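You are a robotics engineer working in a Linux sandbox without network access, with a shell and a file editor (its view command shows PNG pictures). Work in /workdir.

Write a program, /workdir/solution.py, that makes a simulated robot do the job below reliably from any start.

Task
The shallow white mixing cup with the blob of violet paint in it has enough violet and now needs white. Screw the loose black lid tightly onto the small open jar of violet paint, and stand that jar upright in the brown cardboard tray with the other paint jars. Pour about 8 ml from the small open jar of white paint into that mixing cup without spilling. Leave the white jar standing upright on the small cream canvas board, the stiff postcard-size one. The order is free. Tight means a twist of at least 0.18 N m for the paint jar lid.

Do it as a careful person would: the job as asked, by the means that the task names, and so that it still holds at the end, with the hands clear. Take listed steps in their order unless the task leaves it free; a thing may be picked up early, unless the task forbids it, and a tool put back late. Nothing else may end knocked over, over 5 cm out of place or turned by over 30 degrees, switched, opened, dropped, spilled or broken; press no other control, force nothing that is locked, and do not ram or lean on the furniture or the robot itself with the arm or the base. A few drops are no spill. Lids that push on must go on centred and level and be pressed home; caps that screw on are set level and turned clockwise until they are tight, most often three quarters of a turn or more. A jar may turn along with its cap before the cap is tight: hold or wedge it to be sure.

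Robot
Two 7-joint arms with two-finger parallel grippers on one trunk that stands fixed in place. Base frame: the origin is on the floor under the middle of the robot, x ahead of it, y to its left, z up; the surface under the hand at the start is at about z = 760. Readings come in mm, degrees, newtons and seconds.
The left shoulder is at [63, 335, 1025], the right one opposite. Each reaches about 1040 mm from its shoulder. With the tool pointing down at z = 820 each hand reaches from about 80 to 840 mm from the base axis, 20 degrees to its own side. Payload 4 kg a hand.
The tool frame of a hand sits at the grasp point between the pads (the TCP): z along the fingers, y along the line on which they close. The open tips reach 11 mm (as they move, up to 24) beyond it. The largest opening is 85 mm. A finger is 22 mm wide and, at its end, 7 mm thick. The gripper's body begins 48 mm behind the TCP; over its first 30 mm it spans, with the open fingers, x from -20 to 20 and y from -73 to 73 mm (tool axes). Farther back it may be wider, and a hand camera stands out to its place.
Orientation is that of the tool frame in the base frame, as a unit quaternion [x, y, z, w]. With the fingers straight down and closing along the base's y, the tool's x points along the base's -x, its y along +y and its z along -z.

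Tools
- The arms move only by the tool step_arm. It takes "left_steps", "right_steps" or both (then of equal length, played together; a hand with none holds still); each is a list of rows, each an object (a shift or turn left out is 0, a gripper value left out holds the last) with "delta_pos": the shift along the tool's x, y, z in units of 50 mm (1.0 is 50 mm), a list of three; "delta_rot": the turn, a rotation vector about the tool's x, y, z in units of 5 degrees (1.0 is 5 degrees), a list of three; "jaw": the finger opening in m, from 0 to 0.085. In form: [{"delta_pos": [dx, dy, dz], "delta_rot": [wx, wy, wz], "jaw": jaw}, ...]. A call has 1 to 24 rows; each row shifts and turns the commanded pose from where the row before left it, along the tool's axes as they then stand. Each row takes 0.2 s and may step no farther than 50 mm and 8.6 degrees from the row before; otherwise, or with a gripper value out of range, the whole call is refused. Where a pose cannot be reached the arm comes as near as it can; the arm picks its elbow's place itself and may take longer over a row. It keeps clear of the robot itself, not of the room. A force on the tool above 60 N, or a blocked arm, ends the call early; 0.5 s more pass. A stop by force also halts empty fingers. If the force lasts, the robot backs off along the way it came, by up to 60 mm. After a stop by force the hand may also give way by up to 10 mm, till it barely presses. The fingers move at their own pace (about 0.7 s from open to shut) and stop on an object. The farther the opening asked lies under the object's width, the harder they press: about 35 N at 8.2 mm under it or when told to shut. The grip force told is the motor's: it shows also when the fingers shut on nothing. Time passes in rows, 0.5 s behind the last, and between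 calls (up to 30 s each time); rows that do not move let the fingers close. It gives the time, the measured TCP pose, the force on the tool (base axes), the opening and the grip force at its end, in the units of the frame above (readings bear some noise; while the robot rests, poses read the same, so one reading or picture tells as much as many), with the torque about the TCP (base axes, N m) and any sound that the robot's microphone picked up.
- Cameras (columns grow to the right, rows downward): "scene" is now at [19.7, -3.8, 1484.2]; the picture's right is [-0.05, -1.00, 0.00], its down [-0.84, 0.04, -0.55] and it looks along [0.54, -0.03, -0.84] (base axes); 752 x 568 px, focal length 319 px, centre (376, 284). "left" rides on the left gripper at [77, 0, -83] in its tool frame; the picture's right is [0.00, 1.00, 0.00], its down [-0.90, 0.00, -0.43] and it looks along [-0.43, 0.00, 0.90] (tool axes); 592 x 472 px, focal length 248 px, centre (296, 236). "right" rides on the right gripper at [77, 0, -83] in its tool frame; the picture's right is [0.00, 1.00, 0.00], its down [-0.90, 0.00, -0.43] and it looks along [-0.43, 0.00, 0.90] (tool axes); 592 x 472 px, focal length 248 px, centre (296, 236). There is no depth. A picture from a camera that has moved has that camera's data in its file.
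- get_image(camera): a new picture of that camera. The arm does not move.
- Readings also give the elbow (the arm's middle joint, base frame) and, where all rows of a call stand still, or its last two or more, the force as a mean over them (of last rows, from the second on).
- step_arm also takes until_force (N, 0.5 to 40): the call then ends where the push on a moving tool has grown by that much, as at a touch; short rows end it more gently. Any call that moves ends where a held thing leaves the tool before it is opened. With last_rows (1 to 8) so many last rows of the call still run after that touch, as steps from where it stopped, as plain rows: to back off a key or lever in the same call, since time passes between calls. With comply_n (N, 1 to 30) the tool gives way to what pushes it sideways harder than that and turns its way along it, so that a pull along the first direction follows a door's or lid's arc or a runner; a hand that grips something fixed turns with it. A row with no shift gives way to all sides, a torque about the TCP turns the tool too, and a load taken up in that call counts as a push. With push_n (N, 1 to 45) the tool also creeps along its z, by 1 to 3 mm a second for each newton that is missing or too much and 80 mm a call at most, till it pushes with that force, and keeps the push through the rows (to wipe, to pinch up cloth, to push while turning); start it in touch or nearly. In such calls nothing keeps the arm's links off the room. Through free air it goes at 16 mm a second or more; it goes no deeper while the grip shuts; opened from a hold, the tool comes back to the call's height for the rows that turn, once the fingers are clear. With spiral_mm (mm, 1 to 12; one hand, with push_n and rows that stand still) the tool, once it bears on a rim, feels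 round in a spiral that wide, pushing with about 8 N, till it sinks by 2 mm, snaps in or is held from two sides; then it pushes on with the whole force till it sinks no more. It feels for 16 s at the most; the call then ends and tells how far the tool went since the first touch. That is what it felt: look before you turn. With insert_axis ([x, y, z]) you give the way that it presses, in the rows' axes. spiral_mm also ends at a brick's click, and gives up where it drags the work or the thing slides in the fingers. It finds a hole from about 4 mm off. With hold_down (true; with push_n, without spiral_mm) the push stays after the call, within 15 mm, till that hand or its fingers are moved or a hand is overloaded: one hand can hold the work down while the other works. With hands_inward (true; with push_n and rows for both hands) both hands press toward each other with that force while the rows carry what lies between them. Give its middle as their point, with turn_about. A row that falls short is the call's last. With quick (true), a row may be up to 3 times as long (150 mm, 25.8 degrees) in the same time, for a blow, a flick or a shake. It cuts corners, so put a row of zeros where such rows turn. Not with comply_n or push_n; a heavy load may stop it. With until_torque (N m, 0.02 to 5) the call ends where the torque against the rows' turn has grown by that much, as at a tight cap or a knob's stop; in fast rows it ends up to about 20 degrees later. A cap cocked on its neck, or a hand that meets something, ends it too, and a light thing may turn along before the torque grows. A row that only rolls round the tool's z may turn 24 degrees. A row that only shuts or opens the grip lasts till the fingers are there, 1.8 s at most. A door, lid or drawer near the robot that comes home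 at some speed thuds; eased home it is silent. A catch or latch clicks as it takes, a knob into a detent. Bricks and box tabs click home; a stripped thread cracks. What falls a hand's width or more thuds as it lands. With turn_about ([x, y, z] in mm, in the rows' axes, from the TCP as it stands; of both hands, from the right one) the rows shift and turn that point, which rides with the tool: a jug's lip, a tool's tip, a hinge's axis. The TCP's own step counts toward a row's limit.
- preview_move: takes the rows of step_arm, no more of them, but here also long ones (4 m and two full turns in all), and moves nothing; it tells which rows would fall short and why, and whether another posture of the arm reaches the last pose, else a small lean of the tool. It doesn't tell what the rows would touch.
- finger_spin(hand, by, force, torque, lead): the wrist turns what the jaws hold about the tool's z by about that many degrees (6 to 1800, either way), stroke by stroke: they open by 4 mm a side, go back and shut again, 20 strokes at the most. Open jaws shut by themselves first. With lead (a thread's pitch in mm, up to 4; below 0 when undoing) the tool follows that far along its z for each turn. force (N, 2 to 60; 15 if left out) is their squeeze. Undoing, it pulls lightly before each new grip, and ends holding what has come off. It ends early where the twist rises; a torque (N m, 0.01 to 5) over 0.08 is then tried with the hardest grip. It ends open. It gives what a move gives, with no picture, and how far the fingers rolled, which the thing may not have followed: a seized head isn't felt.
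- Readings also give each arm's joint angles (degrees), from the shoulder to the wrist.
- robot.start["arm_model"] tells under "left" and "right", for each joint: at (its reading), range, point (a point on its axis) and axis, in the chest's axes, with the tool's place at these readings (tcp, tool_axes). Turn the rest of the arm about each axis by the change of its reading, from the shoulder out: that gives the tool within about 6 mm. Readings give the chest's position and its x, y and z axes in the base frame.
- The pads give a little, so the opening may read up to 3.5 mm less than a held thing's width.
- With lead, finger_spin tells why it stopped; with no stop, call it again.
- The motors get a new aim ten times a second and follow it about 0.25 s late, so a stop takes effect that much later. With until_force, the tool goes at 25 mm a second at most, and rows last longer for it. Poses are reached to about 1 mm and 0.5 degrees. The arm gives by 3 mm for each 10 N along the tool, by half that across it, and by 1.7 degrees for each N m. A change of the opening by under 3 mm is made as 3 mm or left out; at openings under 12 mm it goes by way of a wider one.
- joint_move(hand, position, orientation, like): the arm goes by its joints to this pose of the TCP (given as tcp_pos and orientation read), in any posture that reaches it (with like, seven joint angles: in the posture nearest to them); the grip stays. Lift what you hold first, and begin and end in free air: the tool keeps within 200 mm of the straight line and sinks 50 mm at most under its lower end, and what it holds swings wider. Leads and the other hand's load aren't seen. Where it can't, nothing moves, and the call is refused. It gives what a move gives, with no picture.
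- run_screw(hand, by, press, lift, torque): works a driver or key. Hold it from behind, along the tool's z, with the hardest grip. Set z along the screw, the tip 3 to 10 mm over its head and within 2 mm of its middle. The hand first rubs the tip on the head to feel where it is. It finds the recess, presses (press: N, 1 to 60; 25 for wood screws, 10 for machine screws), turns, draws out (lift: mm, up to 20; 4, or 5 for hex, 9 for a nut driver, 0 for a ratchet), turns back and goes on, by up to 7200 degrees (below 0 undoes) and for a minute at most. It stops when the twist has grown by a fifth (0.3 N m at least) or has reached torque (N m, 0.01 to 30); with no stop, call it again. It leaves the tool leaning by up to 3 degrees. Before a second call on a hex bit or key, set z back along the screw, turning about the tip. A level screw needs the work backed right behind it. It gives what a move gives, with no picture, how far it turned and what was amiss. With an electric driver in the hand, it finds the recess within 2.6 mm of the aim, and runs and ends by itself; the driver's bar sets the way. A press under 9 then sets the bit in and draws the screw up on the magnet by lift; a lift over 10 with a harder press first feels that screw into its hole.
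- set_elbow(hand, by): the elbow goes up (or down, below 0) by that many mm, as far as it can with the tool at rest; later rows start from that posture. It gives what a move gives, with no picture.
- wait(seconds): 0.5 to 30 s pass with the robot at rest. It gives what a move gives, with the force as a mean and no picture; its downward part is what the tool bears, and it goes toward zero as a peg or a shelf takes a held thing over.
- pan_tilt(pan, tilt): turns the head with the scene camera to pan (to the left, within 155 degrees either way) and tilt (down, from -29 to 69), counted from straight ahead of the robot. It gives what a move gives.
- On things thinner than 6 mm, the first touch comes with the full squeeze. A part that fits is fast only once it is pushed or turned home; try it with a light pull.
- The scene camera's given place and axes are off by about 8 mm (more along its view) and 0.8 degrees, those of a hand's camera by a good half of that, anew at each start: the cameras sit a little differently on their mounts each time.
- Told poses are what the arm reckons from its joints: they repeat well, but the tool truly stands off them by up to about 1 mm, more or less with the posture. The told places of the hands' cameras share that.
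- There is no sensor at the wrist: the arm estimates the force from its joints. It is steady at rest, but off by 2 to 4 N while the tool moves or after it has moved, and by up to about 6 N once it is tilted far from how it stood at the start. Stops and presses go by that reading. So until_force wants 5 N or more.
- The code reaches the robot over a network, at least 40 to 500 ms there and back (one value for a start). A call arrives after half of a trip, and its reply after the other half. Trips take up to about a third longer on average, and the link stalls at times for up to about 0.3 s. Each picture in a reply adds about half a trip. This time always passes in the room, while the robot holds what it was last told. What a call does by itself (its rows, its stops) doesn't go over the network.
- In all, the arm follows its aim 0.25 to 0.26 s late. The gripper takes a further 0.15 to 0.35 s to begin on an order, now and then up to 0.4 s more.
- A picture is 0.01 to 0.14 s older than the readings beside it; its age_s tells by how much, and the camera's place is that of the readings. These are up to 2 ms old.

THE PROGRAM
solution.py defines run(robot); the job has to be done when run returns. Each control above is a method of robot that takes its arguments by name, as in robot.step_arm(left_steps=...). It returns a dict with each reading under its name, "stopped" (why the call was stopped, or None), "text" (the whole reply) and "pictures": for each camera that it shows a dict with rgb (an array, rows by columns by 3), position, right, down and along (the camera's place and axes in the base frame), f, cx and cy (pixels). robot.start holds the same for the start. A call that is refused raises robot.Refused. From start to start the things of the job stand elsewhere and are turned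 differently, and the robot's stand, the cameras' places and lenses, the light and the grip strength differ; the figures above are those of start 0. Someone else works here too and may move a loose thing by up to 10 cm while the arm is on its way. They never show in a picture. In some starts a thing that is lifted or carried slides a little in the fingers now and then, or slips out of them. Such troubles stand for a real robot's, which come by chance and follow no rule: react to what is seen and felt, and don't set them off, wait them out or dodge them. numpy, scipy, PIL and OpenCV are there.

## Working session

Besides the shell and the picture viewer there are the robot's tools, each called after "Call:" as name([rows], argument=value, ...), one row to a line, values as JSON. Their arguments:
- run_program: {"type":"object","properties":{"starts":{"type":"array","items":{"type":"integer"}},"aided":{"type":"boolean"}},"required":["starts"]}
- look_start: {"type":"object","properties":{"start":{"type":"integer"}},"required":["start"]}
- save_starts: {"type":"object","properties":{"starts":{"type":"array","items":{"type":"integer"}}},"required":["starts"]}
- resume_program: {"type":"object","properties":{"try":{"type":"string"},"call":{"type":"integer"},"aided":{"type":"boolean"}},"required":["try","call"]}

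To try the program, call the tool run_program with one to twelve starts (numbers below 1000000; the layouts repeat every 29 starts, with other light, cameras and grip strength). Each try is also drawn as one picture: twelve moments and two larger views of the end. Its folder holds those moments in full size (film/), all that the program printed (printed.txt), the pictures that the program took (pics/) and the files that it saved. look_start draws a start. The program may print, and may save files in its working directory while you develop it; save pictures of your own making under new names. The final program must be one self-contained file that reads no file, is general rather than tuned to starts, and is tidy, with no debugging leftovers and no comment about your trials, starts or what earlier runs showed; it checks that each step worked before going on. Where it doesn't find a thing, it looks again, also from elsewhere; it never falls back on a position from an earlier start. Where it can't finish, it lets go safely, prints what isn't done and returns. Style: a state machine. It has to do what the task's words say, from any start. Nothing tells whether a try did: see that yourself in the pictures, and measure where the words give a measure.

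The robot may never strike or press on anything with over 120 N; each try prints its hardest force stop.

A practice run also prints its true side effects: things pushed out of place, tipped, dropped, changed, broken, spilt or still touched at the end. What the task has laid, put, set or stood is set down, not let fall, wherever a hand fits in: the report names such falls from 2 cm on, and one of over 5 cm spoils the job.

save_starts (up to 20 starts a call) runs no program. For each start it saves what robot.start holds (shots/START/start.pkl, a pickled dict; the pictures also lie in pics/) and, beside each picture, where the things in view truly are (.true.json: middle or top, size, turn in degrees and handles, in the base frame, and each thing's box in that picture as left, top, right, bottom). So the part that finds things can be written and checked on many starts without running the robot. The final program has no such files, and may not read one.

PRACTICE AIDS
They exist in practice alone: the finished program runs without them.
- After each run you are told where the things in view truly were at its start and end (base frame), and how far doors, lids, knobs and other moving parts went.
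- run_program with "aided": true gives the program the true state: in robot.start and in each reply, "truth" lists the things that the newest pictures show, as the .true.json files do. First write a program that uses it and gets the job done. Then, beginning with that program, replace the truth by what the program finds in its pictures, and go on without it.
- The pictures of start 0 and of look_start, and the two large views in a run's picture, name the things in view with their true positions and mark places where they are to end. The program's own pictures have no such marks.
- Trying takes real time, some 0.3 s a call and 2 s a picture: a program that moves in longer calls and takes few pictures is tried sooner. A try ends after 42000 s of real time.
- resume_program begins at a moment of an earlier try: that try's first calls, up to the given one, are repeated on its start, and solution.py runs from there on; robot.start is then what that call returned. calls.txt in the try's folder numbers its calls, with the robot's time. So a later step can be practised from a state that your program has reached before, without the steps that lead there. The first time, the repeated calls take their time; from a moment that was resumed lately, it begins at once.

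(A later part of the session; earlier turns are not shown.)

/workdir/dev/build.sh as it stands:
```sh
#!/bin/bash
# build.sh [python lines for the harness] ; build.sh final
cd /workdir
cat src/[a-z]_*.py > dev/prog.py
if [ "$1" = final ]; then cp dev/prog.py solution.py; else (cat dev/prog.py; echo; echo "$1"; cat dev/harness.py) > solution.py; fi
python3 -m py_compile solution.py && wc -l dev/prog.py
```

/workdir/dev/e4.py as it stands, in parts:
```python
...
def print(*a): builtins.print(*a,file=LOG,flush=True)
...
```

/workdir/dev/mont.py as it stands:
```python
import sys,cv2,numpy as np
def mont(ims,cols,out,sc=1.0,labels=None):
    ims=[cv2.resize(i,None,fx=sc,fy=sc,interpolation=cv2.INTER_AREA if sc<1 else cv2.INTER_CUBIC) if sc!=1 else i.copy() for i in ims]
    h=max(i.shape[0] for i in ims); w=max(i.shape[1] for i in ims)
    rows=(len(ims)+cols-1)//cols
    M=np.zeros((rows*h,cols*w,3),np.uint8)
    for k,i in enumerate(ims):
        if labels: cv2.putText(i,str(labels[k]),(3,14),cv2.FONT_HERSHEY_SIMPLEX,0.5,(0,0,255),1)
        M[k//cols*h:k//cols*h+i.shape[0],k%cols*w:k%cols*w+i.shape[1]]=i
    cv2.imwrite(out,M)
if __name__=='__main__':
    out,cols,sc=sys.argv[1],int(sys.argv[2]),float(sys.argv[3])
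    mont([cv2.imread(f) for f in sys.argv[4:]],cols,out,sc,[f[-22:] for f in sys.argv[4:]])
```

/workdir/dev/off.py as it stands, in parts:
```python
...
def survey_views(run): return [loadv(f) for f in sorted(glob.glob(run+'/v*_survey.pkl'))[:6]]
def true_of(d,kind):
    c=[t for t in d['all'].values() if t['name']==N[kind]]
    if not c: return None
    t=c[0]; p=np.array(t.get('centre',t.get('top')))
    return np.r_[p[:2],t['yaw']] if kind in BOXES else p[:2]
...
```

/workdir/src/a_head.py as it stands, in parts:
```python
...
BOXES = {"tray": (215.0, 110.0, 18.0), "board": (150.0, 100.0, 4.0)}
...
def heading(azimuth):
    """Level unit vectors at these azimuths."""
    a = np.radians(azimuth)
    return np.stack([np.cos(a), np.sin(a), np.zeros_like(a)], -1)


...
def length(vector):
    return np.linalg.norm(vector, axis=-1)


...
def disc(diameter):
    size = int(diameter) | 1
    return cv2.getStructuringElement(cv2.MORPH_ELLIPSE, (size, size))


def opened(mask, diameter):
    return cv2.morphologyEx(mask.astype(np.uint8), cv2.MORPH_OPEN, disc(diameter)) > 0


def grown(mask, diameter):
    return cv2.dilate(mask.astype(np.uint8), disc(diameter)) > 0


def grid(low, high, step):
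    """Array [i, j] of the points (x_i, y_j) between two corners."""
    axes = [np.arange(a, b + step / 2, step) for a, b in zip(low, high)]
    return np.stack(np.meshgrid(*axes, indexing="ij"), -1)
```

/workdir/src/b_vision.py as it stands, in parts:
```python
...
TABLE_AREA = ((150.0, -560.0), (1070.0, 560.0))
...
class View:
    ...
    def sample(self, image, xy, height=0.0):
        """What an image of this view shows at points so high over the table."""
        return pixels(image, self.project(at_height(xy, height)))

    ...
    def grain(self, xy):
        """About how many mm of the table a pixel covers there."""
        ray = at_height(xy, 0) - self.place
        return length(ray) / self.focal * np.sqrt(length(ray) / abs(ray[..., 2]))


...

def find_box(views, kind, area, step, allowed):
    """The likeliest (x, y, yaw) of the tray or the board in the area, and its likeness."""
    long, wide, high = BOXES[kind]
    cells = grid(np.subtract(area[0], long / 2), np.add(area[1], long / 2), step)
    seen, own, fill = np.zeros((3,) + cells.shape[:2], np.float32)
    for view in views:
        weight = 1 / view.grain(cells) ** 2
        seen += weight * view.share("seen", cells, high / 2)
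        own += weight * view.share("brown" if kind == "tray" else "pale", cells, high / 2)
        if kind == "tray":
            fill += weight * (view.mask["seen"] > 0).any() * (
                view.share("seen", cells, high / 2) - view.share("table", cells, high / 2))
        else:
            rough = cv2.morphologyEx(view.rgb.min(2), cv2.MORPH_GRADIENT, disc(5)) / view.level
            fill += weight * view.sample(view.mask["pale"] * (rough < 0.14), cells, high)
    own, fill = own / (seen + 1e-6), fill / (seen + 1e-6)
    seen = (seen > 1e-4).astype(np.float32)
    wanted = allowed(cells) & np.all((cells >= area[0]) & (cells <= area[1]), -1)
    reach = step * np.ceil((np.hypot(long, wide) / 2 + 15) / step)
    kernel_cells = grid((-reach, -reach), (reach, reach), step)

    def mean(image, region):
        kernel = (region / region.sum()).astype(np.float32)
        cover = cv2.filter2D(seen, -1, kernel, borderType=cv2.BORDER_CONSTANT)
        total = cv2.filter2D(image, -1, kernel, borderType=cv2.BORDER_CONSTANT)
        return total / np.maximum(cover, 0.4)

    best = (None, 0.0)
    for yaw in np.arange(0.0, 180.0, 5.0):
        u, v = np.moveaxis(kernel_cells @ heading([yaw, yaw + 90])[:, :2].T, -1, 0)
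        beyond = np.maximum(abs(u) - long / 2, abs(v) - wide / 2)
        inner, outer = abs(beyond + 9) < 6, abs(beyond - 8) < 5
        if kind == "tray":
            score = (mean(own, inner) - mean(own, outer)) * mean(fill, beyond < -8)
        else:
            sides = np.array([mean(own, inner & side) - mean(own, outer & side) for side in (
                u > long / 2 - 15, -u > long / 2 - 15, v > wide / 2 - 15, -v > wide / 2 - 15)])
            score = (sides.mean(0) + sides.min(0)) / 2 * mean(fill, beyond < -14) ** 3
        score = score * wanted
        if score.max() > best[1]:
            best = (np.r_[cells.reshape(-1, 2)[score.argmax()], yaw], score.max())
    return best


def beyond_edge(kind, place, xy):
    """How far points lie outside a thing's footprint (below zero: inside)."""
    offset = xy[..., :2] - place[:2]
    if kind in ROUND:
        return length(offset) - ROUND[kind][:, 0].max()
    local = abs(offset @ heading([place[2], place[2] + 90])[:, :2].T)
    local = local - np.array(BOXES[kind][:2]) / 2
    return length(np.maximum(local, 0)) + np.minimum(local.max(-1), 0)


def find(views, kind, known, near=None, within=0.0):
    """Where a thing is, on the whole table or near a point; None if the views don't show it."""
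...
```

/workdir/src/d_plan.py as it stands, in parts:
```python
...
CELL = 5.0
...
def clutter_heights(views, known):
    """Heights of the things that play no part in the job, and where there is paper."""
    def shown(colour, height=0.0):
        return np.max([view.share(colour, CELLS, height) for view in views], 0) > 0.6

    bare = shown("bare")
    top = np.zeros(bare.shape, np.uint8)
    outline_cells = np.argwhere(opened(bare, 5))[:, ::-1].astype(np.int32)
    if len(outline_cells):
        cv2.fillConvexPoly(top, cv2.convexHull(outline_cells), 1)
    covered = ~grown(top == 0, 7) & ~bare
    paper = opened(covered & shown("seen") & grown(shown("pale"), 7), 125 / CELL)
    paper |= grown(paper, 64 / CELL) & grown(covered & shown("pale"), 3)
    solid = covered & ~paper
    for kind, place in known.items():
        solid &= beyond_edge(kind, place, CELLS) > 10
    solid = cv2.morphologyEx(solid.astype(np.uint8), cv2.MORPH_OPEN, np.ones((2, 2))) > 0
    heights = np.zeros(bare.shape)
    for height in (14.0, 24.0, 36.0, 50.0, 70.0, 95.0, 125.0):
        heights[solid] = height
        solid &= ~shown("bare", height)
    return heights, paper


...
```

View /workdir/dev/a.png

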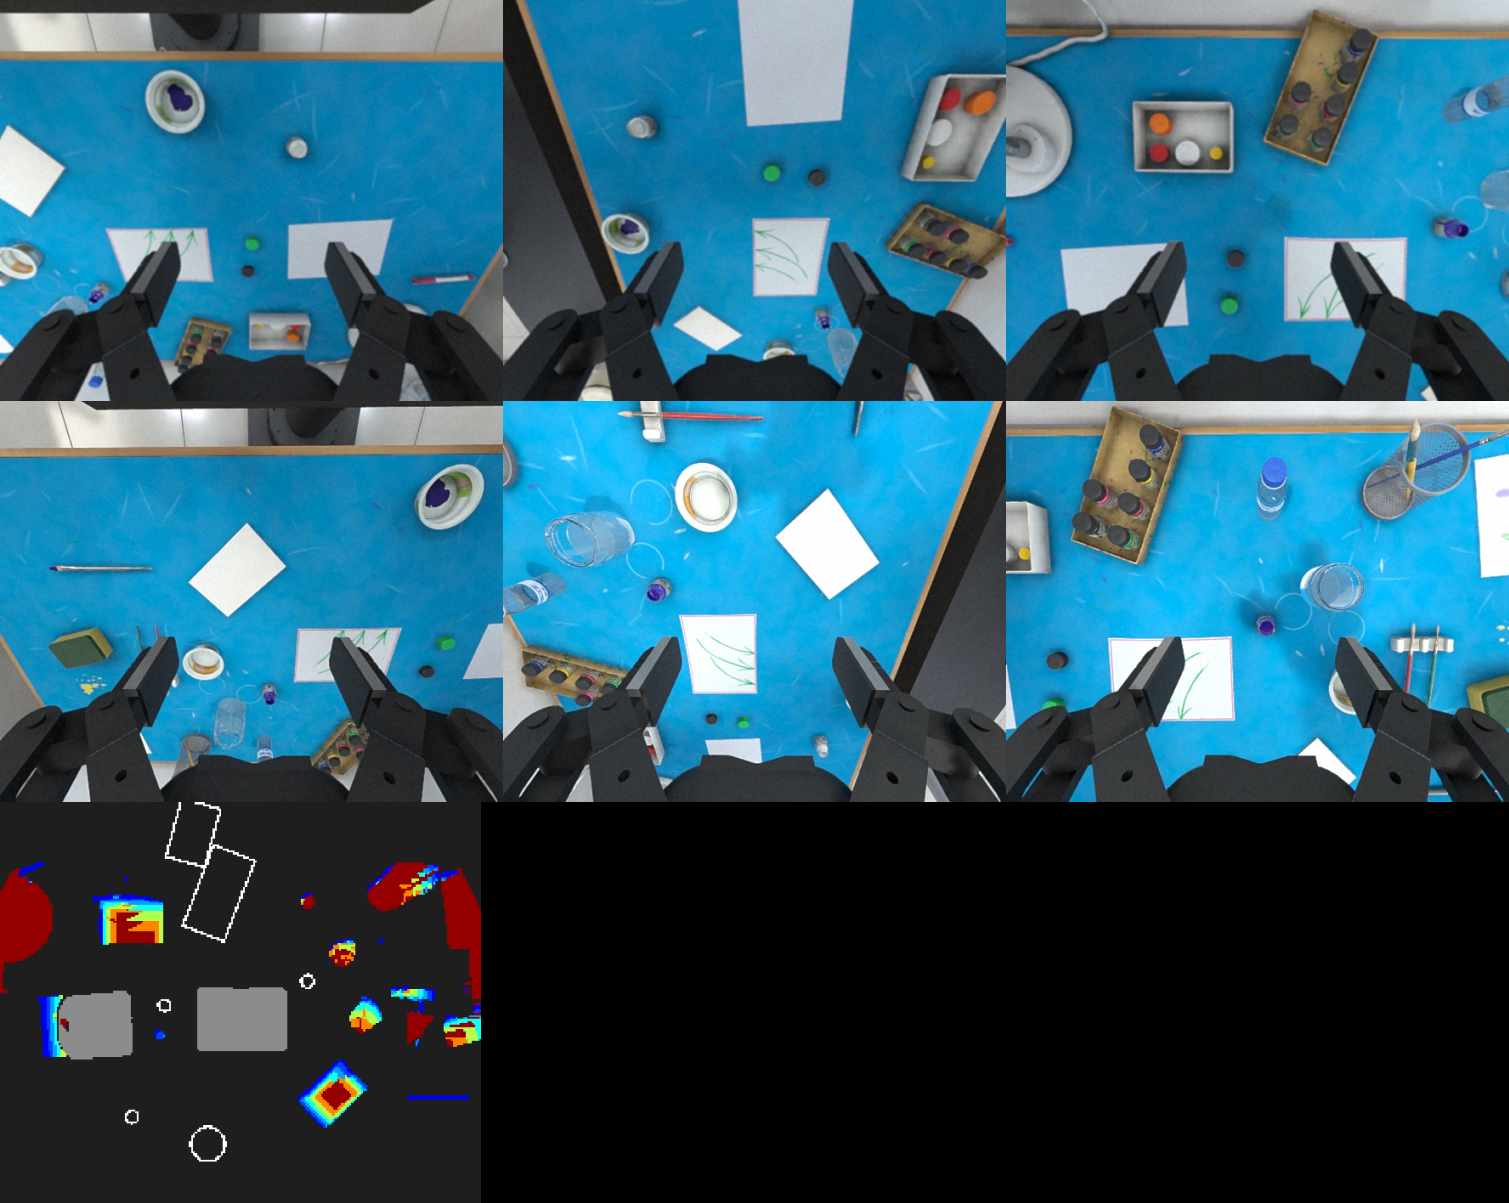

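```bash
cd /workdir; python3 - <<'EOF'
s=open('src/b_vision.py').read()
a=s.index('def find_box('); b=s.index('def beyond_edge(')
s=s[:a]+'''def find_box(views, kind, area, step, allowed):
    """The likeliest (x, y, yaw) of the tray or the board in the area, and its likeness."""
    long, wide, high = BOXES[kind]
    reach = step * np.ceil((np.hypot(long, wide) / 2 + 15) / step)
    cells = grid(np.subtract(area[0], reach), np.add(area[1], reach), step)
    layers = 0
    for view in views:
        if kind == "tray":
            own, fill = view.mask["brown"], view.mask["seen"] - view.mask["table"]
        else:
            rough = cv2.morphologyEx(view.rgb.min(2), cv2.MORPH_GRADIENT, disc(3)) / view.level
            own, fill = view.mask["pale"], view.mask["pale"] * (rough < 0.14)
        image = np.dstack([own, fill, view.mask["table"], view.mask["seen"]])
        layers = layers + view.sample(image, cells, high / 2) / view.grain(cells)[..., None] ** 3
    layers = (layers / (layers[..., 3:] + 1e-3)).astype(np.float32)
    wanted = allowed(cells) & np.all((cells >= area[0]) & (cells <= area[1]), -1)
    offsets = grid((-reach, -reach), (reach, reach), step)

    def means(region):
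        """Shares of its own colour, of its filling and of table in that region round each cell."""
        sums = cv2.filter2D(layers, -1, (region / region.sum()).astype(np.float32))
        return np.moveaxis(sums[..., :3] / np.maximum(sums[..., 3:], 0.3), -1, 0)

    best = (None, 0.0)
    for yaw in np.arange(0.0, 180.0, 6.0):
        u, v = np.moveaxis(offsets @ heading([yaw, yaw + 90])[:, :2].T, -1, 0)
        beyond = np.maximum(abs(u) - long / 2, abs(v) - wide / 2)
        inner, outer = abs(beyond + 9) < 6, abs(beyond - 8) < 5
        rim, about, fill = means(inner), means(outer), means(beyond < -12)[1]
        if kind == "tray":
            score = (rim[0] - about[0]) * fill
        else:
            # A sheet of paper fits three of the board's sides, but never both long ones.
            ends = [means(outer & (sign * v > wide / 2))[0] for sign in (1, -1)]
            score = (rim[0] - about[0]) * (1 - np.maximum(*ends) ** 3) * fill ** 3
        score = score * np.minimum(about[2] / 0.4, 1) * wanted
        if score.max() > best[1]:
            best = (np.r_[cells.reshape(-1, 2)[score.argmax()], yaw], score.max())
    return best


'''+s[b:]
open('src/b_vision.py','w').write(s)
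s=open('src/d_plan.py').read()
s=s.replace('''opened(covered & shown("seen") & grown(shown("pale"), 7), 125 / CELL)''','''opened(covered & grown(shown("pale"), 11), 125 / CELL)''')
open('src/d_plan.py','w').write(s)
EOF
cat > dev/t_find.py <<'EOF'
exec(open('dev/off.py').read())
kinds=sys.argv[1].split(',')
for r in sys.argv[2:]:
    ds=survey_views(r)
    if len(ds)<6: continue
    views=[d['view'] for d in ds]; known={}; o=[]
    for k in kinds:
        t=time.time()
        def allowed(c):
            f=np.ones(c.shape[:-1],bool)
            for kk,p in known.items():
                if kk!='board': f&=beyond_edge(kk,p,c)>8
            return f
        search=find_box if k in BOXES else find_round
        p,s=search(views,k,TABLE_AREA,4.0,allowed); f=find(views,k,known); T=true_of(ds[-1],k)
        p2,s2=search(views,k,TABLE_AREA,4.0,lambda c:allowed(c)&(length(c-T[:2])>(70 if k in BOXES else 30))) if T is not None else (None,0)
        if f is not None: known[k]=f
        o.append(f'{k[:3]} {s:.2f}/{s2:.2f} '+('NONE' if f is None else '?' if T is None else '%.0f,%.0f'%tuple(f[:2]-T[:2])))
    print(r[5:],' | '.join(o),flush=True)
EOF
python3 dev/t_find.py tray,cup,board,violet,white,lid runs/008_start9; dev/build.sh ""
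```

```text
008_start9 tra 0.67/0.59 -3,3 | cup 0.95/0.30 1,1 | boa 0.98/0.75 -1,2 | vio 0.86/0.09 -2,-0 | whi 0.89/0.50 1,-0 | lid 0.68/0.26 -4,3
1423 dev/prog.py
```

Call:
run_program(starts=[9,18,0], aided=true)

```text
start 9: the program ran to its end; ended at 564 s after 260 calls; force stops 0; side effects: jar violet is still touched; jar violet/cap is still touched; picture: runs/009_start9/film.png
truly, at the start (base frame, mm): violet paint jar middle [709.0, -163.0, 779.0], turned -28.0 degrees; paint tray top [929.0, 55.0, 761.0], turned -21.0 degrees; white paint jar middle [367.0, 274.0, 779.0], turned -30.0 degrees; mixing cup middle [300.0, 84.0, 775.0], turned 103.0 degrees; postcard-size canvas board middle [422.0, -231.0, 762.0], turned 133.0 degrees; wide flat paintbrush middle [410.0, -476.0, 764.0], turned -90.0 degrees; bottle cap middle [570.0, 200.0, 766.0], turned -90.0 degrees; paint jar lid middle [650.0, 190.0, 765.0], turned -90.0 degrees; sponge middle [580.0, -560.0, 776.0]; blank drawing sheet middle [595.0, 385.0, 760.0], its own corners [[514.0, 485.0, 760.0], [529.0, 275.0, 760.0], [676.0, 285.0, 760.0], [661.0, 495.0, 760.0]], 100% lying open; grass painting middle [611.0, 0.0, 760.0], its own corners [[537.0, 103.0, 760.0], [540.0, -108.0, 760.0], [688.0, -104.0, 760.0], [687.0, 105.0, 760.0]], 100% lying open; fine liner brush middle [621.0, -440.0, 770.0], turned 0.0 degrees
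truly, at the end (base frame, mm): violet paint jar middle [492.0, -121.0, 779.0], turned 137.0 degrees; paint tray top [929.0, 55.0, 761.0], turned -21.0 degrees; white paint jar middle [367.0, 274.0, 779.0], turned -30.0 degrees; mixing cup middle [300.0, 84.0, 775.0], turned 103.0 degrees; postcard-size canvas board middle [422.0, -231.0, 762.0], turned 133.0 degrees; paint jar lid middle [492.0, -121.0, 794.0], turned -27.0 degrees; grass painting middle [611.0, 0.0, 760.0], its own corners [[537.0, 103.0, 760.0], [540.0, -108.0, 760.0], [688.0, -104.0, 760.0], [687.0, 105.0, 760.0]], 100% lying open; spare mixing cup middle [610.0, -305.0, 775.0], turned -50.0 degrees; spare paint drawer middle [454.0, -380.0, 656.0], slid to 0.0 (shut 0.0, open 320.0); water jar middle [770.0, -255.0, 804.0], turned -90.0 degrees; round paintbrush middle [622.0, -400.0, 771.0], turned 0.0 degrees; bottle cap middle [570.0, 200.0, 766.0], turned -90.0 degrees; fine liner brush middle [621.0, -440.0, 770.0], turned 0.0 degrees; brush rest middle [675.0, -420.0, 770.0], turned -90.0 degrees; wide flat paintbrush middle [410.0, -476.0, 764.0], turned -90.0 degrees; paint jar lid middle [849.0, 56.0, 796.0], turned -13.0 degrees
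truly, parts that move: spare paint drawer slides from 0 (shut) to 320 (open) mm: 0 at the start, 0 to 0 on the way, 0 at the end; pen drawer slides from 0 (shut) to 320 (open) mm: 0 at the start, 0 to 0 on the way, 0 at the end
Setback: the lid does not get tight.
Traceback (most recent call last):
  File "solution.py", line 1495, in run
    try: _D.job.run()
         ~~~~~~~~~~^^
  File "solution.py", line 975, in run
    state = state()
  File "solution.py", line 1484, in w
    try: r = f(self)
             ~^^^^^^
  File "solution.py", line 1311, in screw_lid
    del self.known["lid"]
        ~~~~~~~~~~^^^^^^^
KeyError: 'lid'

start 18: the program ran to its end; ended at 404 s after 200 calls; force stops 0; side effects: jar violet is still touched; jar violet/cap is still touched; picture: runs/009_start18/film.png
truly, at the start (base frame, mm): violet paint jar middle [523.0, 101.0, 779.0], turned 95.0 degrees; paint tray top [860.0, 14.0, 761.0], turned 74.0 degrees; white paint jar middle [405.0, 186.0, 779.0], turned -1.0 degrees; mixing cup middle [367.0, -38.0, 775.0], turned -169.0 degrees; postcard-size canvas board middle [416.0, -198.0, 762.0], turned -15.0 degrees; bottle cap middle [570.0, 150.0, 766.0], turned -90.0 degrees; grass painting middle [611.0, -50.0, 760.0], its own corners [[537.0, 53.0, 760.0], [540.0, -158.0, 760.0], [688.0, -154.0, 760.0], [687.0, 55.0, 760.0]], 100% lying open; spare mixing cup middle [610.0, -355.0, 775.0], turned -50.0 degrees; paint jar lid middle [650.0, 140.0, 765.0], turned -90.0 degrees; blank drawing sheet middle [595.0, 335.0, 760.0], its own corners [[514.0, 435.0, 760.0], [529.0, 225.0, 760.0], [676.0, 235.0, 760.0], [661.0, 445.0, 760.0]], 100% lying open
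truly, at the end (base frame, mm): violet paint jar middle [518.0, 84.0, 779.0], turned -17.0 degrees; paint tray top [860.0, 14.0, 761.0], turned 74.0 degrees; white paint jar middle [405.0, 186.0, 779.0], turned -1.0 degrees; mixing cup middle [367.0, -38.0, 775.0], turned -169.0 degrees; postcard-size canvas board middle [416.0, -198.0, 762.0], turned -15.0 degrees; paint jar lid middle [518.0, 84.0, 794.0], turned 161.0 degrees; bottle cap middle [570.0, 150.0, 766.0], turned -90.0 degrees; grass painting middle [611.0, -50.0, 760.0], its own corners [[537.0, 53.0, 760.0], [540.0, -158.0, 760.0], [688.0, -154.0, 760.0], [687.0, 55.0, 760.0]], 100% lying open; blank drawing sheet middle [595.0, 335.0, 760.0], its own corners [[514.0, 435.0, 760.0], [529.0, 225.0, 760.0], [676.0, 235.0, 760.0], [661.0, 445.0, 760.0]], 100% lying open; pen drawer middle [454.0, 330.0, 656.0], slid to 0.0 (shut 0.0, open 320.0); pink paint jar middle [827.0, -2.0, 781.0], turned 52.0 degrees; paint jar lid middle [827.0, -2.0, 796.0], turned 52.0 degrees; black paint jar middle [813.0, -50.0, 781.0], turned 86.0 degrees; paint jar lid middle [813.0, -50.0, 796.0], turned 86.0 degrees; small bottle cap middle [828.0, 171.0, 769.0], turned -10.0 degrees; wide bottle cap middle [828.0, 218.0, 768.0], turned -50.0 degrees
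truly, parts that move: spare paint drawer slides from 0 (shut) to 320 (open) mm: 0 at the start, 0 to 0 on the way, 0 at the end; pen drawer slides from 0 (shut) to 320 (open) mm: 0 at the start, 0 to 0 on the way, 0 at the end
Setback: the fingers have lost the lid.
Traceback (most recent call last):
  File "solution.py", line 1495, in run
    try: _D.job.run()
         ~~~~~~~~~~^^
  File "solution.py", line 975, in run
    state = state()
  File "solution.py", line 1484, in w
    try: r = f(self)
             ~^^^^^^
  File "solution.py", line 1311, in screw_lid
    del self.known["lid"]
        ~~~~~~~~~~^^^^^^^
KeyError: 'lid'

start 0: the program ran to its end; ended at 411 s after 243 calls; force stops 0; side effects: none; picture: runs/009_start0/film.png
truly, at the start (base frame, mm): violet paint jar middle [644.0, -135.0, 779.0], turned 71.0 degrees; paint tray top [829.0, 162.0, 761.0], turned -7.0 degrees; white paint jar middle [263.0, 264.0, 779.0], turned 4.0 degrees; mixing cup middle [269.0, 165.0, 775.0], turned 144.0 degrees; postcard-size canvas board middle [264.0, -59.0, 762.0], turned -98.0 degrees; blank drawing sheet middle [545.0, 435.0, 760.0], its own corners [[464.0, 534.0, 760.0], [479.0, 325.0, 760.0], [626.0, 335.0, 760.0], [612.0, 545.0, 760.0]], 100% lying open; bottle cap middle [520.0, 250.0, 766.0], turned -90.0 degrees; spare mixing cup middle [560.0, -255.0, 775.0], turned -50.0 degrees; paint jar lid middle [600.0, 240.0, 765.0], turned -90.0 degrees; grass painting middle [561.0, 49.0, 760.0], its own corners [[487.0, 153.0, 760.0], [490.0, -58.0, 760.0], [638.0, -55.0, 760.0], [637.0, 155.0, 760.0]], 100% lying open; desk fan vanes middle [793.0, 587.0, 1025.0], turned to 0.0 degrees (shut 0.0, open 180.0); water jar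 middle [720.0, -205.0, 804.0], turned -90.0 degrees; round paintbrush middle [572.0, -350.0, 771.0], turned 0.0 degrees; bottle cap middle [778.0, 365.0, 768.0], turned -90.0 degrees; wide bottle cap middle [778.0, 318.0, 768.0], turned -50.0 degrees; paint jar lid middle [758.0, 198.0, 796.0], turned 5.0 degrees
truly, at the end (base frame, mm): violet paint jar middle [542.0, -100.0, 779.0], turned 57.0 degrees; paint tray top [829.0, 162.0, 761.0], turned -7.0 degrees; white paint jar middle [263.0, 264.0, 779.0], turned 4.0 degrees; mixing cup middle [269.0, 165.0, 775.0], turned 144.0 degrees; postcard-size canvas board middle [264.0, -59.0, 762.0], turned -98.0 degrees; wide flat paintbrush middle [360.0, -426.0, 764.0], turned -90.0 degrees; sponge middle [530.0, -510.0, 776.0]; blank drawing sheet middle [545.0, 435.0, 760.0], its own corners [[464.0, 534.0, 760.0], [479.0, 325.0, 760.0], [626.0, 335.0, 760.0], [612.0, 545.0, 760.0]], 100% lying open; fine liner brush middle [570.0, -390.0, 770.0], turned 0.0 degrees; round paintbrush middle [572.0, -350.0, 771.0], turned 0.0 degrees; brush rest middle [625.0, -370.0, 770.0], turned -90.0 degrees; pen cap middle [625.0, 643.0, 766.0], turned 5.0 degrees; bottle cap middle [520.0, 250.0, 766.0], turned -90.0 degrees; spare mixing cup middle [560.0, -255.0, 775.0], turned -50.0 degrees; sketch pen middle [620.0, 696.0, 765.0], turned 5.0 degrees; desk fan vanes middle [793.0, 587.0, 1025.0], turned to 0.0 degrees (shut 0.0, open 180.0)
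truly, parts that move: desk fan vanes turns from 0 (shut) to 180 (open) degrees: 0 at the start, 0 to 0 on the way, 0 at the end
Setback: there is no clear way to handle the capped violet jar.
Setback: there is no clear way to handle the capped violet jar.
Setback: the left arm cannot look over the table.
Setback: the left arm cannot look over the table.
Setback: the left arm cannot look over the table.
Setback: the left arm cannot look over the table.
Setback: the left arm cannot look over the table.
Setback: the left arm cannot look over the table.
Setback: the left arm cannot look over the table.
Setback: the left arm cannot look over the table.
Setback: the left arm cannot look over the table.
Setback: the left arm cannot look over the table.
Setback: the left arm cannot look over the table.
Setback: the left arm cannot look over the table.
Setback: the left arm cannot look over the table.
Setback: the left arm cannot look over the table.
Setback: the left arm cannot look over the table.
Setback: the left arm cannot look over the table.
Setback: the left arm cannot look over the table.
Setback: the left arm cannot look over the table.
Setback: the left arm cannot look over the table.
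Not done: standing the violet jar in the tray, pouring the white paint, standing the white jar on the board.
```

```bash
cd /workdir; for s in 9 18 0; do echo == $s; grep -vE '^   \.|^  pic' runs/009_start$s/log.txt | sed 's/\.0\([],]\)/\1/g' | cut -c1-170 | head -60; done
```

```text
== 9
STATE survey 0.0 real 0
  plan 0.0 None cost 0.06 [380, -500, 270, -165, 0] [270] [-28, 9, 0, 100, 0, 71, -137] 0.1s
  plan 0.0 None cost 2.71 [377, 200, 287, 180, 0] [287] [-36, 18, -75, 99, -162, -77, -43] 0.0s
  plan 0.0 None cost 1.04 [380, 500, 270, -135, 0] [270] [-82, 24, -75, 98, 24, 76, 137] 0.0s
  plan 0.0 None cost 10.51 [377, -200, 287, -180, 0] [287] [-36, 18, -75, 99, -162, -77, -43] 0.0s
  find tray 0.0 [926.3, 57.6, 159] ERR [-2.7, 2.6] 2.5s
  find cup 0.0 [300.6, 85] ERR [0.6, 1] 1.1s
  find board 0.0 [420.7, -228.8, 133.3] ERR [-1.3, 2.2] 7.9s
  find violet 0.0 [706.9, -162.9] ERR [-2.1, 0.1] 0.3s
  find white 0.0 [367.9, 273.8] ERR [0.9, -0.2] 3.5s
  find lid 0.0 [646.7, 192.7] ERR [-3.3, 2.7] 0.5s
STATE hold_jar 54.4 real 60
  plan 66.0 None cost 0.44 [706.9, -162.9, 0, -15, 66] [168.3] [8, 50, -50, 115, -62, -85, 41] 0.0s
STATE shift_jar 54.4 real 61
  plan 45.0 violet cost 1.44 [706.9, -162.9, 0, -45, 45] [500, -120, 0, -45, 45] [161.5, 15] [16, 56, -50, 71, -97, -91, 62] 0.8s
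  find violet 135.0 [705.7, -160.9] ERR [-3.3, 2.1] 0.0s
  find violet 40.0 [707.4, -161.4] ERR [-1.6, 1.6] 0.0s
STATE hold_jar 99.0 real 99
  plan 66.0 None cost 1.37 [499.7, -120, 0, -15, 66] [168.3] [38, 45, -50, 130, -90, -99, 16] 0.0s
  find violet 135.0 [497.3, -120.4] ERR [-3.7, 0.6] 0.0s
  find violet 40.0 [498, -120.4] ERR [-3, 0.6] 0.0s
STATE take_lid 117.6 real 117
  plan 0.0 lid cost 7.0 [646.7, 192.7, 0, 30, 0] [498.2, -120.3, 96, 17, 0] [162.6, 145] [-11, 62, -75, 56, 59, 94, -73] 0.1s
  find lid 135.0 [647.6, 190.8] ERR [-2.4, 0.8] 0.0s
  find lid 40.0 [647.9, 191] ERR [-2.1, 1] 0.0s
STATE seat_lid 149.7 real 161
  lid_in_hand [497.4, -116.6]
  mouth_of_jar [499.4, -120]
STATE screw_lid 223.7 real 264
SETBACK the lid does not get tight
STATE recover 446.5 real 611
STATE survey 457.0 real 623
  plan 0.0 None cost 8.75 [380, -500, 270, -30, 0] [270] [30, 17, 75, 102, -17, 75, 19] 0.1s
  plan 0.0 None cost 1.49 [417, 160, 257, 160, 0] [257] [77, 25, 75, 98, -25, 77, -157] 0.0s
  plan 0.0 None cost 8.27 [380, 500, 270, 30, 0] [270] [13, 11, 50, 101, -9, 72, 9] 0.1s
  plan 0.0 None cost 1.2 [417, -160, 257, -160, 0] [257] [77, 25, 75, 98, -25, 77, -157] 0.0s
  find tray 0.0 [927, 57.1, 158.8] ERR [-2, 2.1] 2.1s
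  find cup 0.0 [300.8, 84.3] ERR [0.8, 0.3] 0.7s
  find board 0.0 [423.2, -230.3, 133.2] ERR [1.2, 0.7] 4.5s
  find violet 0.0 None ERR [493, -123, 779] 0.2s
  find white 0.0 [368.2, 273] ERR [1.2, -1] 1.6s
  find capped 0.0 [491.9, -122.2] ERR [-1.1, 0.8] 0.5s
STATE hold_jar 516.2 real 685
  plan 66.0 None cost 2.21 [491.9, -122.2, 0, -15, 66] [168.3] [40, 45, -50, 130, -92, -100, 14] 0.0s
  find capped 135.0 [489.5, -122] ERR [-3.5, 1] 0.0s
  find capped 40.0 [490, -122.1] ERR [-3, 0.9] 0.0s
STATE reach_for_lid 549.2 real 713
  plan 0.0 None cost 5.31 [489.8, -121.9, 96, 17, 0] [162.6] [26, 64, -75, 49, 61, 97, -90] 0.0s
STATE screw_lid 564.0 real 731
Traceback (most recent call last):
  File "solution.py", line 1495, in run
    try: _D.job.run()
         ~~~~~~~~~~^^
  File "solution.py", line 975, in run
    state = state()
  File "solution.py", line 1484, in w
    try: r = f(self)
             ~^^^^^^
  File "solution.py", line 1311, in screw_lid
    del self.known["lid"]
== 18
STATE survey 0.0 real 0
  plan 0.0 None cost 0.17 [380, -500, 270, 120, 0] [270] [-68, 14, -50, 99, 11, 72, 136] 0.1s
  plan 0.0 None cost 2.73 [377, 200, 287, 180, 0] [287] [-36, 18, -75, 99, -162, -77, -43] 0.0s
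  plan 0.0 None cost 1.05 [380, 500, 270, -135, 0] [270] [-82, 24, -75, 98, 24, 76, 137] 0.0s
  plan 0.0 None cost 6.45 [377, -200, 287, -180, 0] [287] [-36, 18, -75, 99, -162, -77, -43] 0.0s
  find tray 0.0 [857.8, 15.7, 73.7] ERR [-2.2, 1.7] 2.2s
  find cup 0.0 [368.7, -38.6] ERR [1.7, -0.6] 0.8s
  find board 0.0 [418.2, -198.2, 164.6] ERR [2.2, -0.2] 7.7s
  find violet 0.0 [522.3, 102.4] ERR [-0.7, 1.4] 0.3s
  find white 0.0 [406, 185.8] ERR [1, -0.2] 3.9s
  find lid 0.0 [646.2, 141.3] ERR [-3.8, 1.3] 1.0s
STATE hold_jar 53.7 real 61
  plan 66.0 None cost 0.49 [522.3, 102.4, 0, 90, 66] [168.3] [-21, 55, -50, 101, -51, 34, 124] 0.1s
  find violet 135.0 [523.2, 97] ERR [0.2, -4] 0.0s
  find violet 40.0 [523.3, 96.9] ERR [0.3, -4.1] 0.0s
STATE take_lid 81.7 real 83
  plan 0.0 lid cost 4.67 [646.2, 141.3, 0, 30, 0] [522.9, 96.5, 96, 122, 0] [162.6, 145] [8, 49, -25, 53, 19, 82, -58] 0.1s
  find lid 135.0 [647.1, 139.6] ERR [-2.9, -0.4] 0.0s
  find lid 40.0 [647.5, 139.7] ERR [-2.5, -0.3] 0.0s
STATE seat_lid 108.5 real 120
  lid_in_hand [520, 97.9]
  mouth_of_jar [522.1, 99.4]
STATE screw_lid 140.8 real 169
SETBACK the fingers have lost the lid
STATE recover 306.2 real 468
STATE survey 315.9 real 480
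  plan 0.0 None cost 0.38 [380, -500, 270, 105, 0] [270] [-49, 10, -25, 99, 5, 71, 128] 0.1s
  plan 0.0 None cost 1.07 [417, 160, 257, 160, 0] [257] [77, 25, 75, 98, -25, 77, -157] 0.0s
  plan 0.0 None cost 8.27 [380, 500, 270, 30, 0] [270] [13, 11, 50, 101, -9, 72, 9] 0.1s
  plan 0.0 None cost 1.75 [417, -160, 257, -160, 0] [257] [77, 25, 75, 98, -25, 77, -157] 0.0s
  find tray 0.0 [858.5, 15.7, 73.7] ERR [-1.5, 1.7] 2.3s
  find cup 0.0 [368.6, -37.6] ERR [1.6, 0.4] 0.8s
  find board 0.0 [417.7, -197.1, 164.8] ERR [1.7, 0.9] 4.9s
  find violet 0.0 None ERR [519, 84, 779] 0.2s
  find white 0.0 [405.8, 184.6] ERR [0.8, -1.4] 1.7s
  find capped 0.0 [517.8, 83.3] ERR [-1.2, -0.7] 0.6s
STATE hold_jar 359.8 real 529
  plan 66.0 None cost 0.46 [517.8, 83.3, 0, 105, 66] [168.3] [7, 51, 0, 82, -67, 80, 133] 0.0s
  find capped 135.0 [520.3, 80.3] ERR [1.3, -3.7] 0.0s
  find capped 40.0 [520, 81.1] ERR [1, -2.9] 0.0s
STATE reach_for_lid 387.8 real 552
  plan 0.0 None cost 1.8 [519.7, 81.5, 96, 137, 0] [162.6] [56, 39, 50, 80, -30, 75, -141] 0.0s
STATE screw_lid 403.5 real 574
Traceback (most recent call last):
  File "solution.py", line 1495, in run
    try: _D.job.run()
         ~~~~~~~~~~^^
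  File "solution.py", line 975, in run
    state = state()
  File "solution.py", line 1484, in w
    try: r = f(self)
             ~^^^^^^
  File "solution.py", line 1311, in screw_lid
    del self.known["lid"]
        ~~~~~~~~~~^^^^^^^
KeyError: 'lid'

END set() {'violet': 1} real 574
== 0
STATE survey 0.0 real 0
  plan 0.0 None cost 0.2 [380, -500, 270, 120, 0] [270] [-49, 10, -25, 99, 5, 71, 143] 0.1s
  plan 0.0 None cost 10.74 [377, 200, 287, 180, 0] [287] [-36, 18, -75, 99, -162, -77, -43] 0.0s
  plan 0.0 None cost 1.05 [380, 500, 270, -135, 0] [270] [-82, 24, -75, 98, 24, 76, 137] 0.0s
  plan 0.0 None cost 10.64 [377, -200, 287, -180, 0] [287] [-36, 18, -75, 99, -162, -77, -43] 0.0s
  find tray 0.0 [828.5, 164.5, 173.1] ERR [-0.5, 2.5] 3.1s
  find cup 0.0 [270, 165.8] ERR [1, 0.8] 1.1s
  find board 0.0 [263.5, -59.2, 81.7] ERR [-0.5, -0.2] 5.0s
  find violet 0.0 [643.6, -134.8] ERR [-0.4, 0.2] 0.2s
  find white 0.0 [264, 264] ERR [1, 0] 1.9s
  find lid 0.0 [599.1, 239.9] ERR [-0.9, -0.1] 0.3s
STATE hold_jar 48.6 real 58
  plan 66.0 None NONE 0.0s
STATE shift_jar 48.6 real 58
  plan 45.0 violet cost 1.86 [643.6, -134.8, 0, 0, 45] [540, -100, 0, -15, 45] [161.5, 35] [-14, 48, -75, 116, -76, -69, 72] 0.9s
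  find violet 135.0 [640.8, -134.3] ERR [-3.2, 0.7] 0.0s
  find violet 40.0 [641.3, -134] ERR [-2.7, 1] 0.0s
STATE hold_jar 88.1 real 97
  plan 66.0 None cost 0.67 [539.6, -100.3, 0, -15, 66] [168.3] [50, 38, -25, 124, -89, -80, 22] 0.0s
  find violet 135.0 [537.9, -99.9] ERR [-3.1, 0.1] 0.0s
  find violet 40.0 [538.2, -99.4] ERR [-2.8, 0.6] 0.0s
STATE take_lid 101.3 real 112
  plan 0.0 lid cost 2.36 [599.1, 239.9, 0, 0, 0] [538.2, -99.3, 96, 17, 0] [162.6, 145] [-15, 45, -50, 72, 34, 78, -33] 0.1s
  find lid 135.0 [599.8, 241.5] ERR [-0.2, 1.5] 0.0s
  find lid 40.0 [601.3, 241.9] ERR [1.3, 1.9] 0.0s
STATE seat_lid 128.0 real 151
  lid_in_hand [536.7, -98.8]
  mouth_of_jar [542.4, -98.2]
STATE screw_lid 160.1 real 197
STATE take_capped 268.9 real 360
  plan 0.0 None cost 1.02 [380, -500, 270, -150, 0] [270] [-82, 24, -75, 98, -156, -76, 32] 0.0s
  plan 45.0 capped NONE 0.1s
  plan 52.0 capped NONE 0.1s
  plan 58.0 capped NONE 0.0s
SETBACK there is no clear way to handle the capped violet jar
STATE recover 275.6 real 368
STATE survey 279.0 real 371
  plan 0.0 None cost 1.46 [417, 160, 257, 160, 0] [257] [77, 25, 75, 98, -25, 77, -157] 0.0s
  plan 0.0 None cost 8.27 [380, 500, 270, 30, 0] [270] [13, 11, 50, 101, -9, 72, 9] 0.1s
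  plan 0.0 None cost 1.45 [417, -160, 257, -160, 0] [257] [-23, 31, -75, 95, -149, -78, -37] 0.0s
  find tray 0.0 [829.9, 163.8, 173.1] ERR [0.9, 1.8] 2.3s
  find cup 0.0 [271, 165.2] ERR [2, 0.2] 1.0s
  find board 0.0 [263.6, -58.6, 81.8] ERR [-0.4, 0.4] 4.7s
  find white 0.0 [263.7, 264.4] ERR [0.7, 0.4] 2.0s
  find capped 0.0 [541.2, -98.9] ERR [-0.8, 1.1] 0.4s
STATE take_capped 310.2 real 419
  plan 0.0 None cost 1.13 [380, -500, 270, 105, 0] [270] [-82, 24, -75, 98, 24, 76, 107] 0.1s
  plan 45.0 capped NONE 0.1s
  plan 52.0 capped NONE 0.1s
  plan 58.0 capped NONE 0.1s
SETBACK there is no clear way to handle the capped violet jar
STATE recover 330.3 real 438
STATE survey 333.2 real 441
  plan 0.0 None NONE 0.0s
SETBACK the left arm cannot look over the table
STATE recover 335.2 real 443
STATE survey 337.4 real 445
  plan 0.0 None NONE 0.0s
SETBACK the left arm cannot look over the table
STATE recover 339.4 real 448
```

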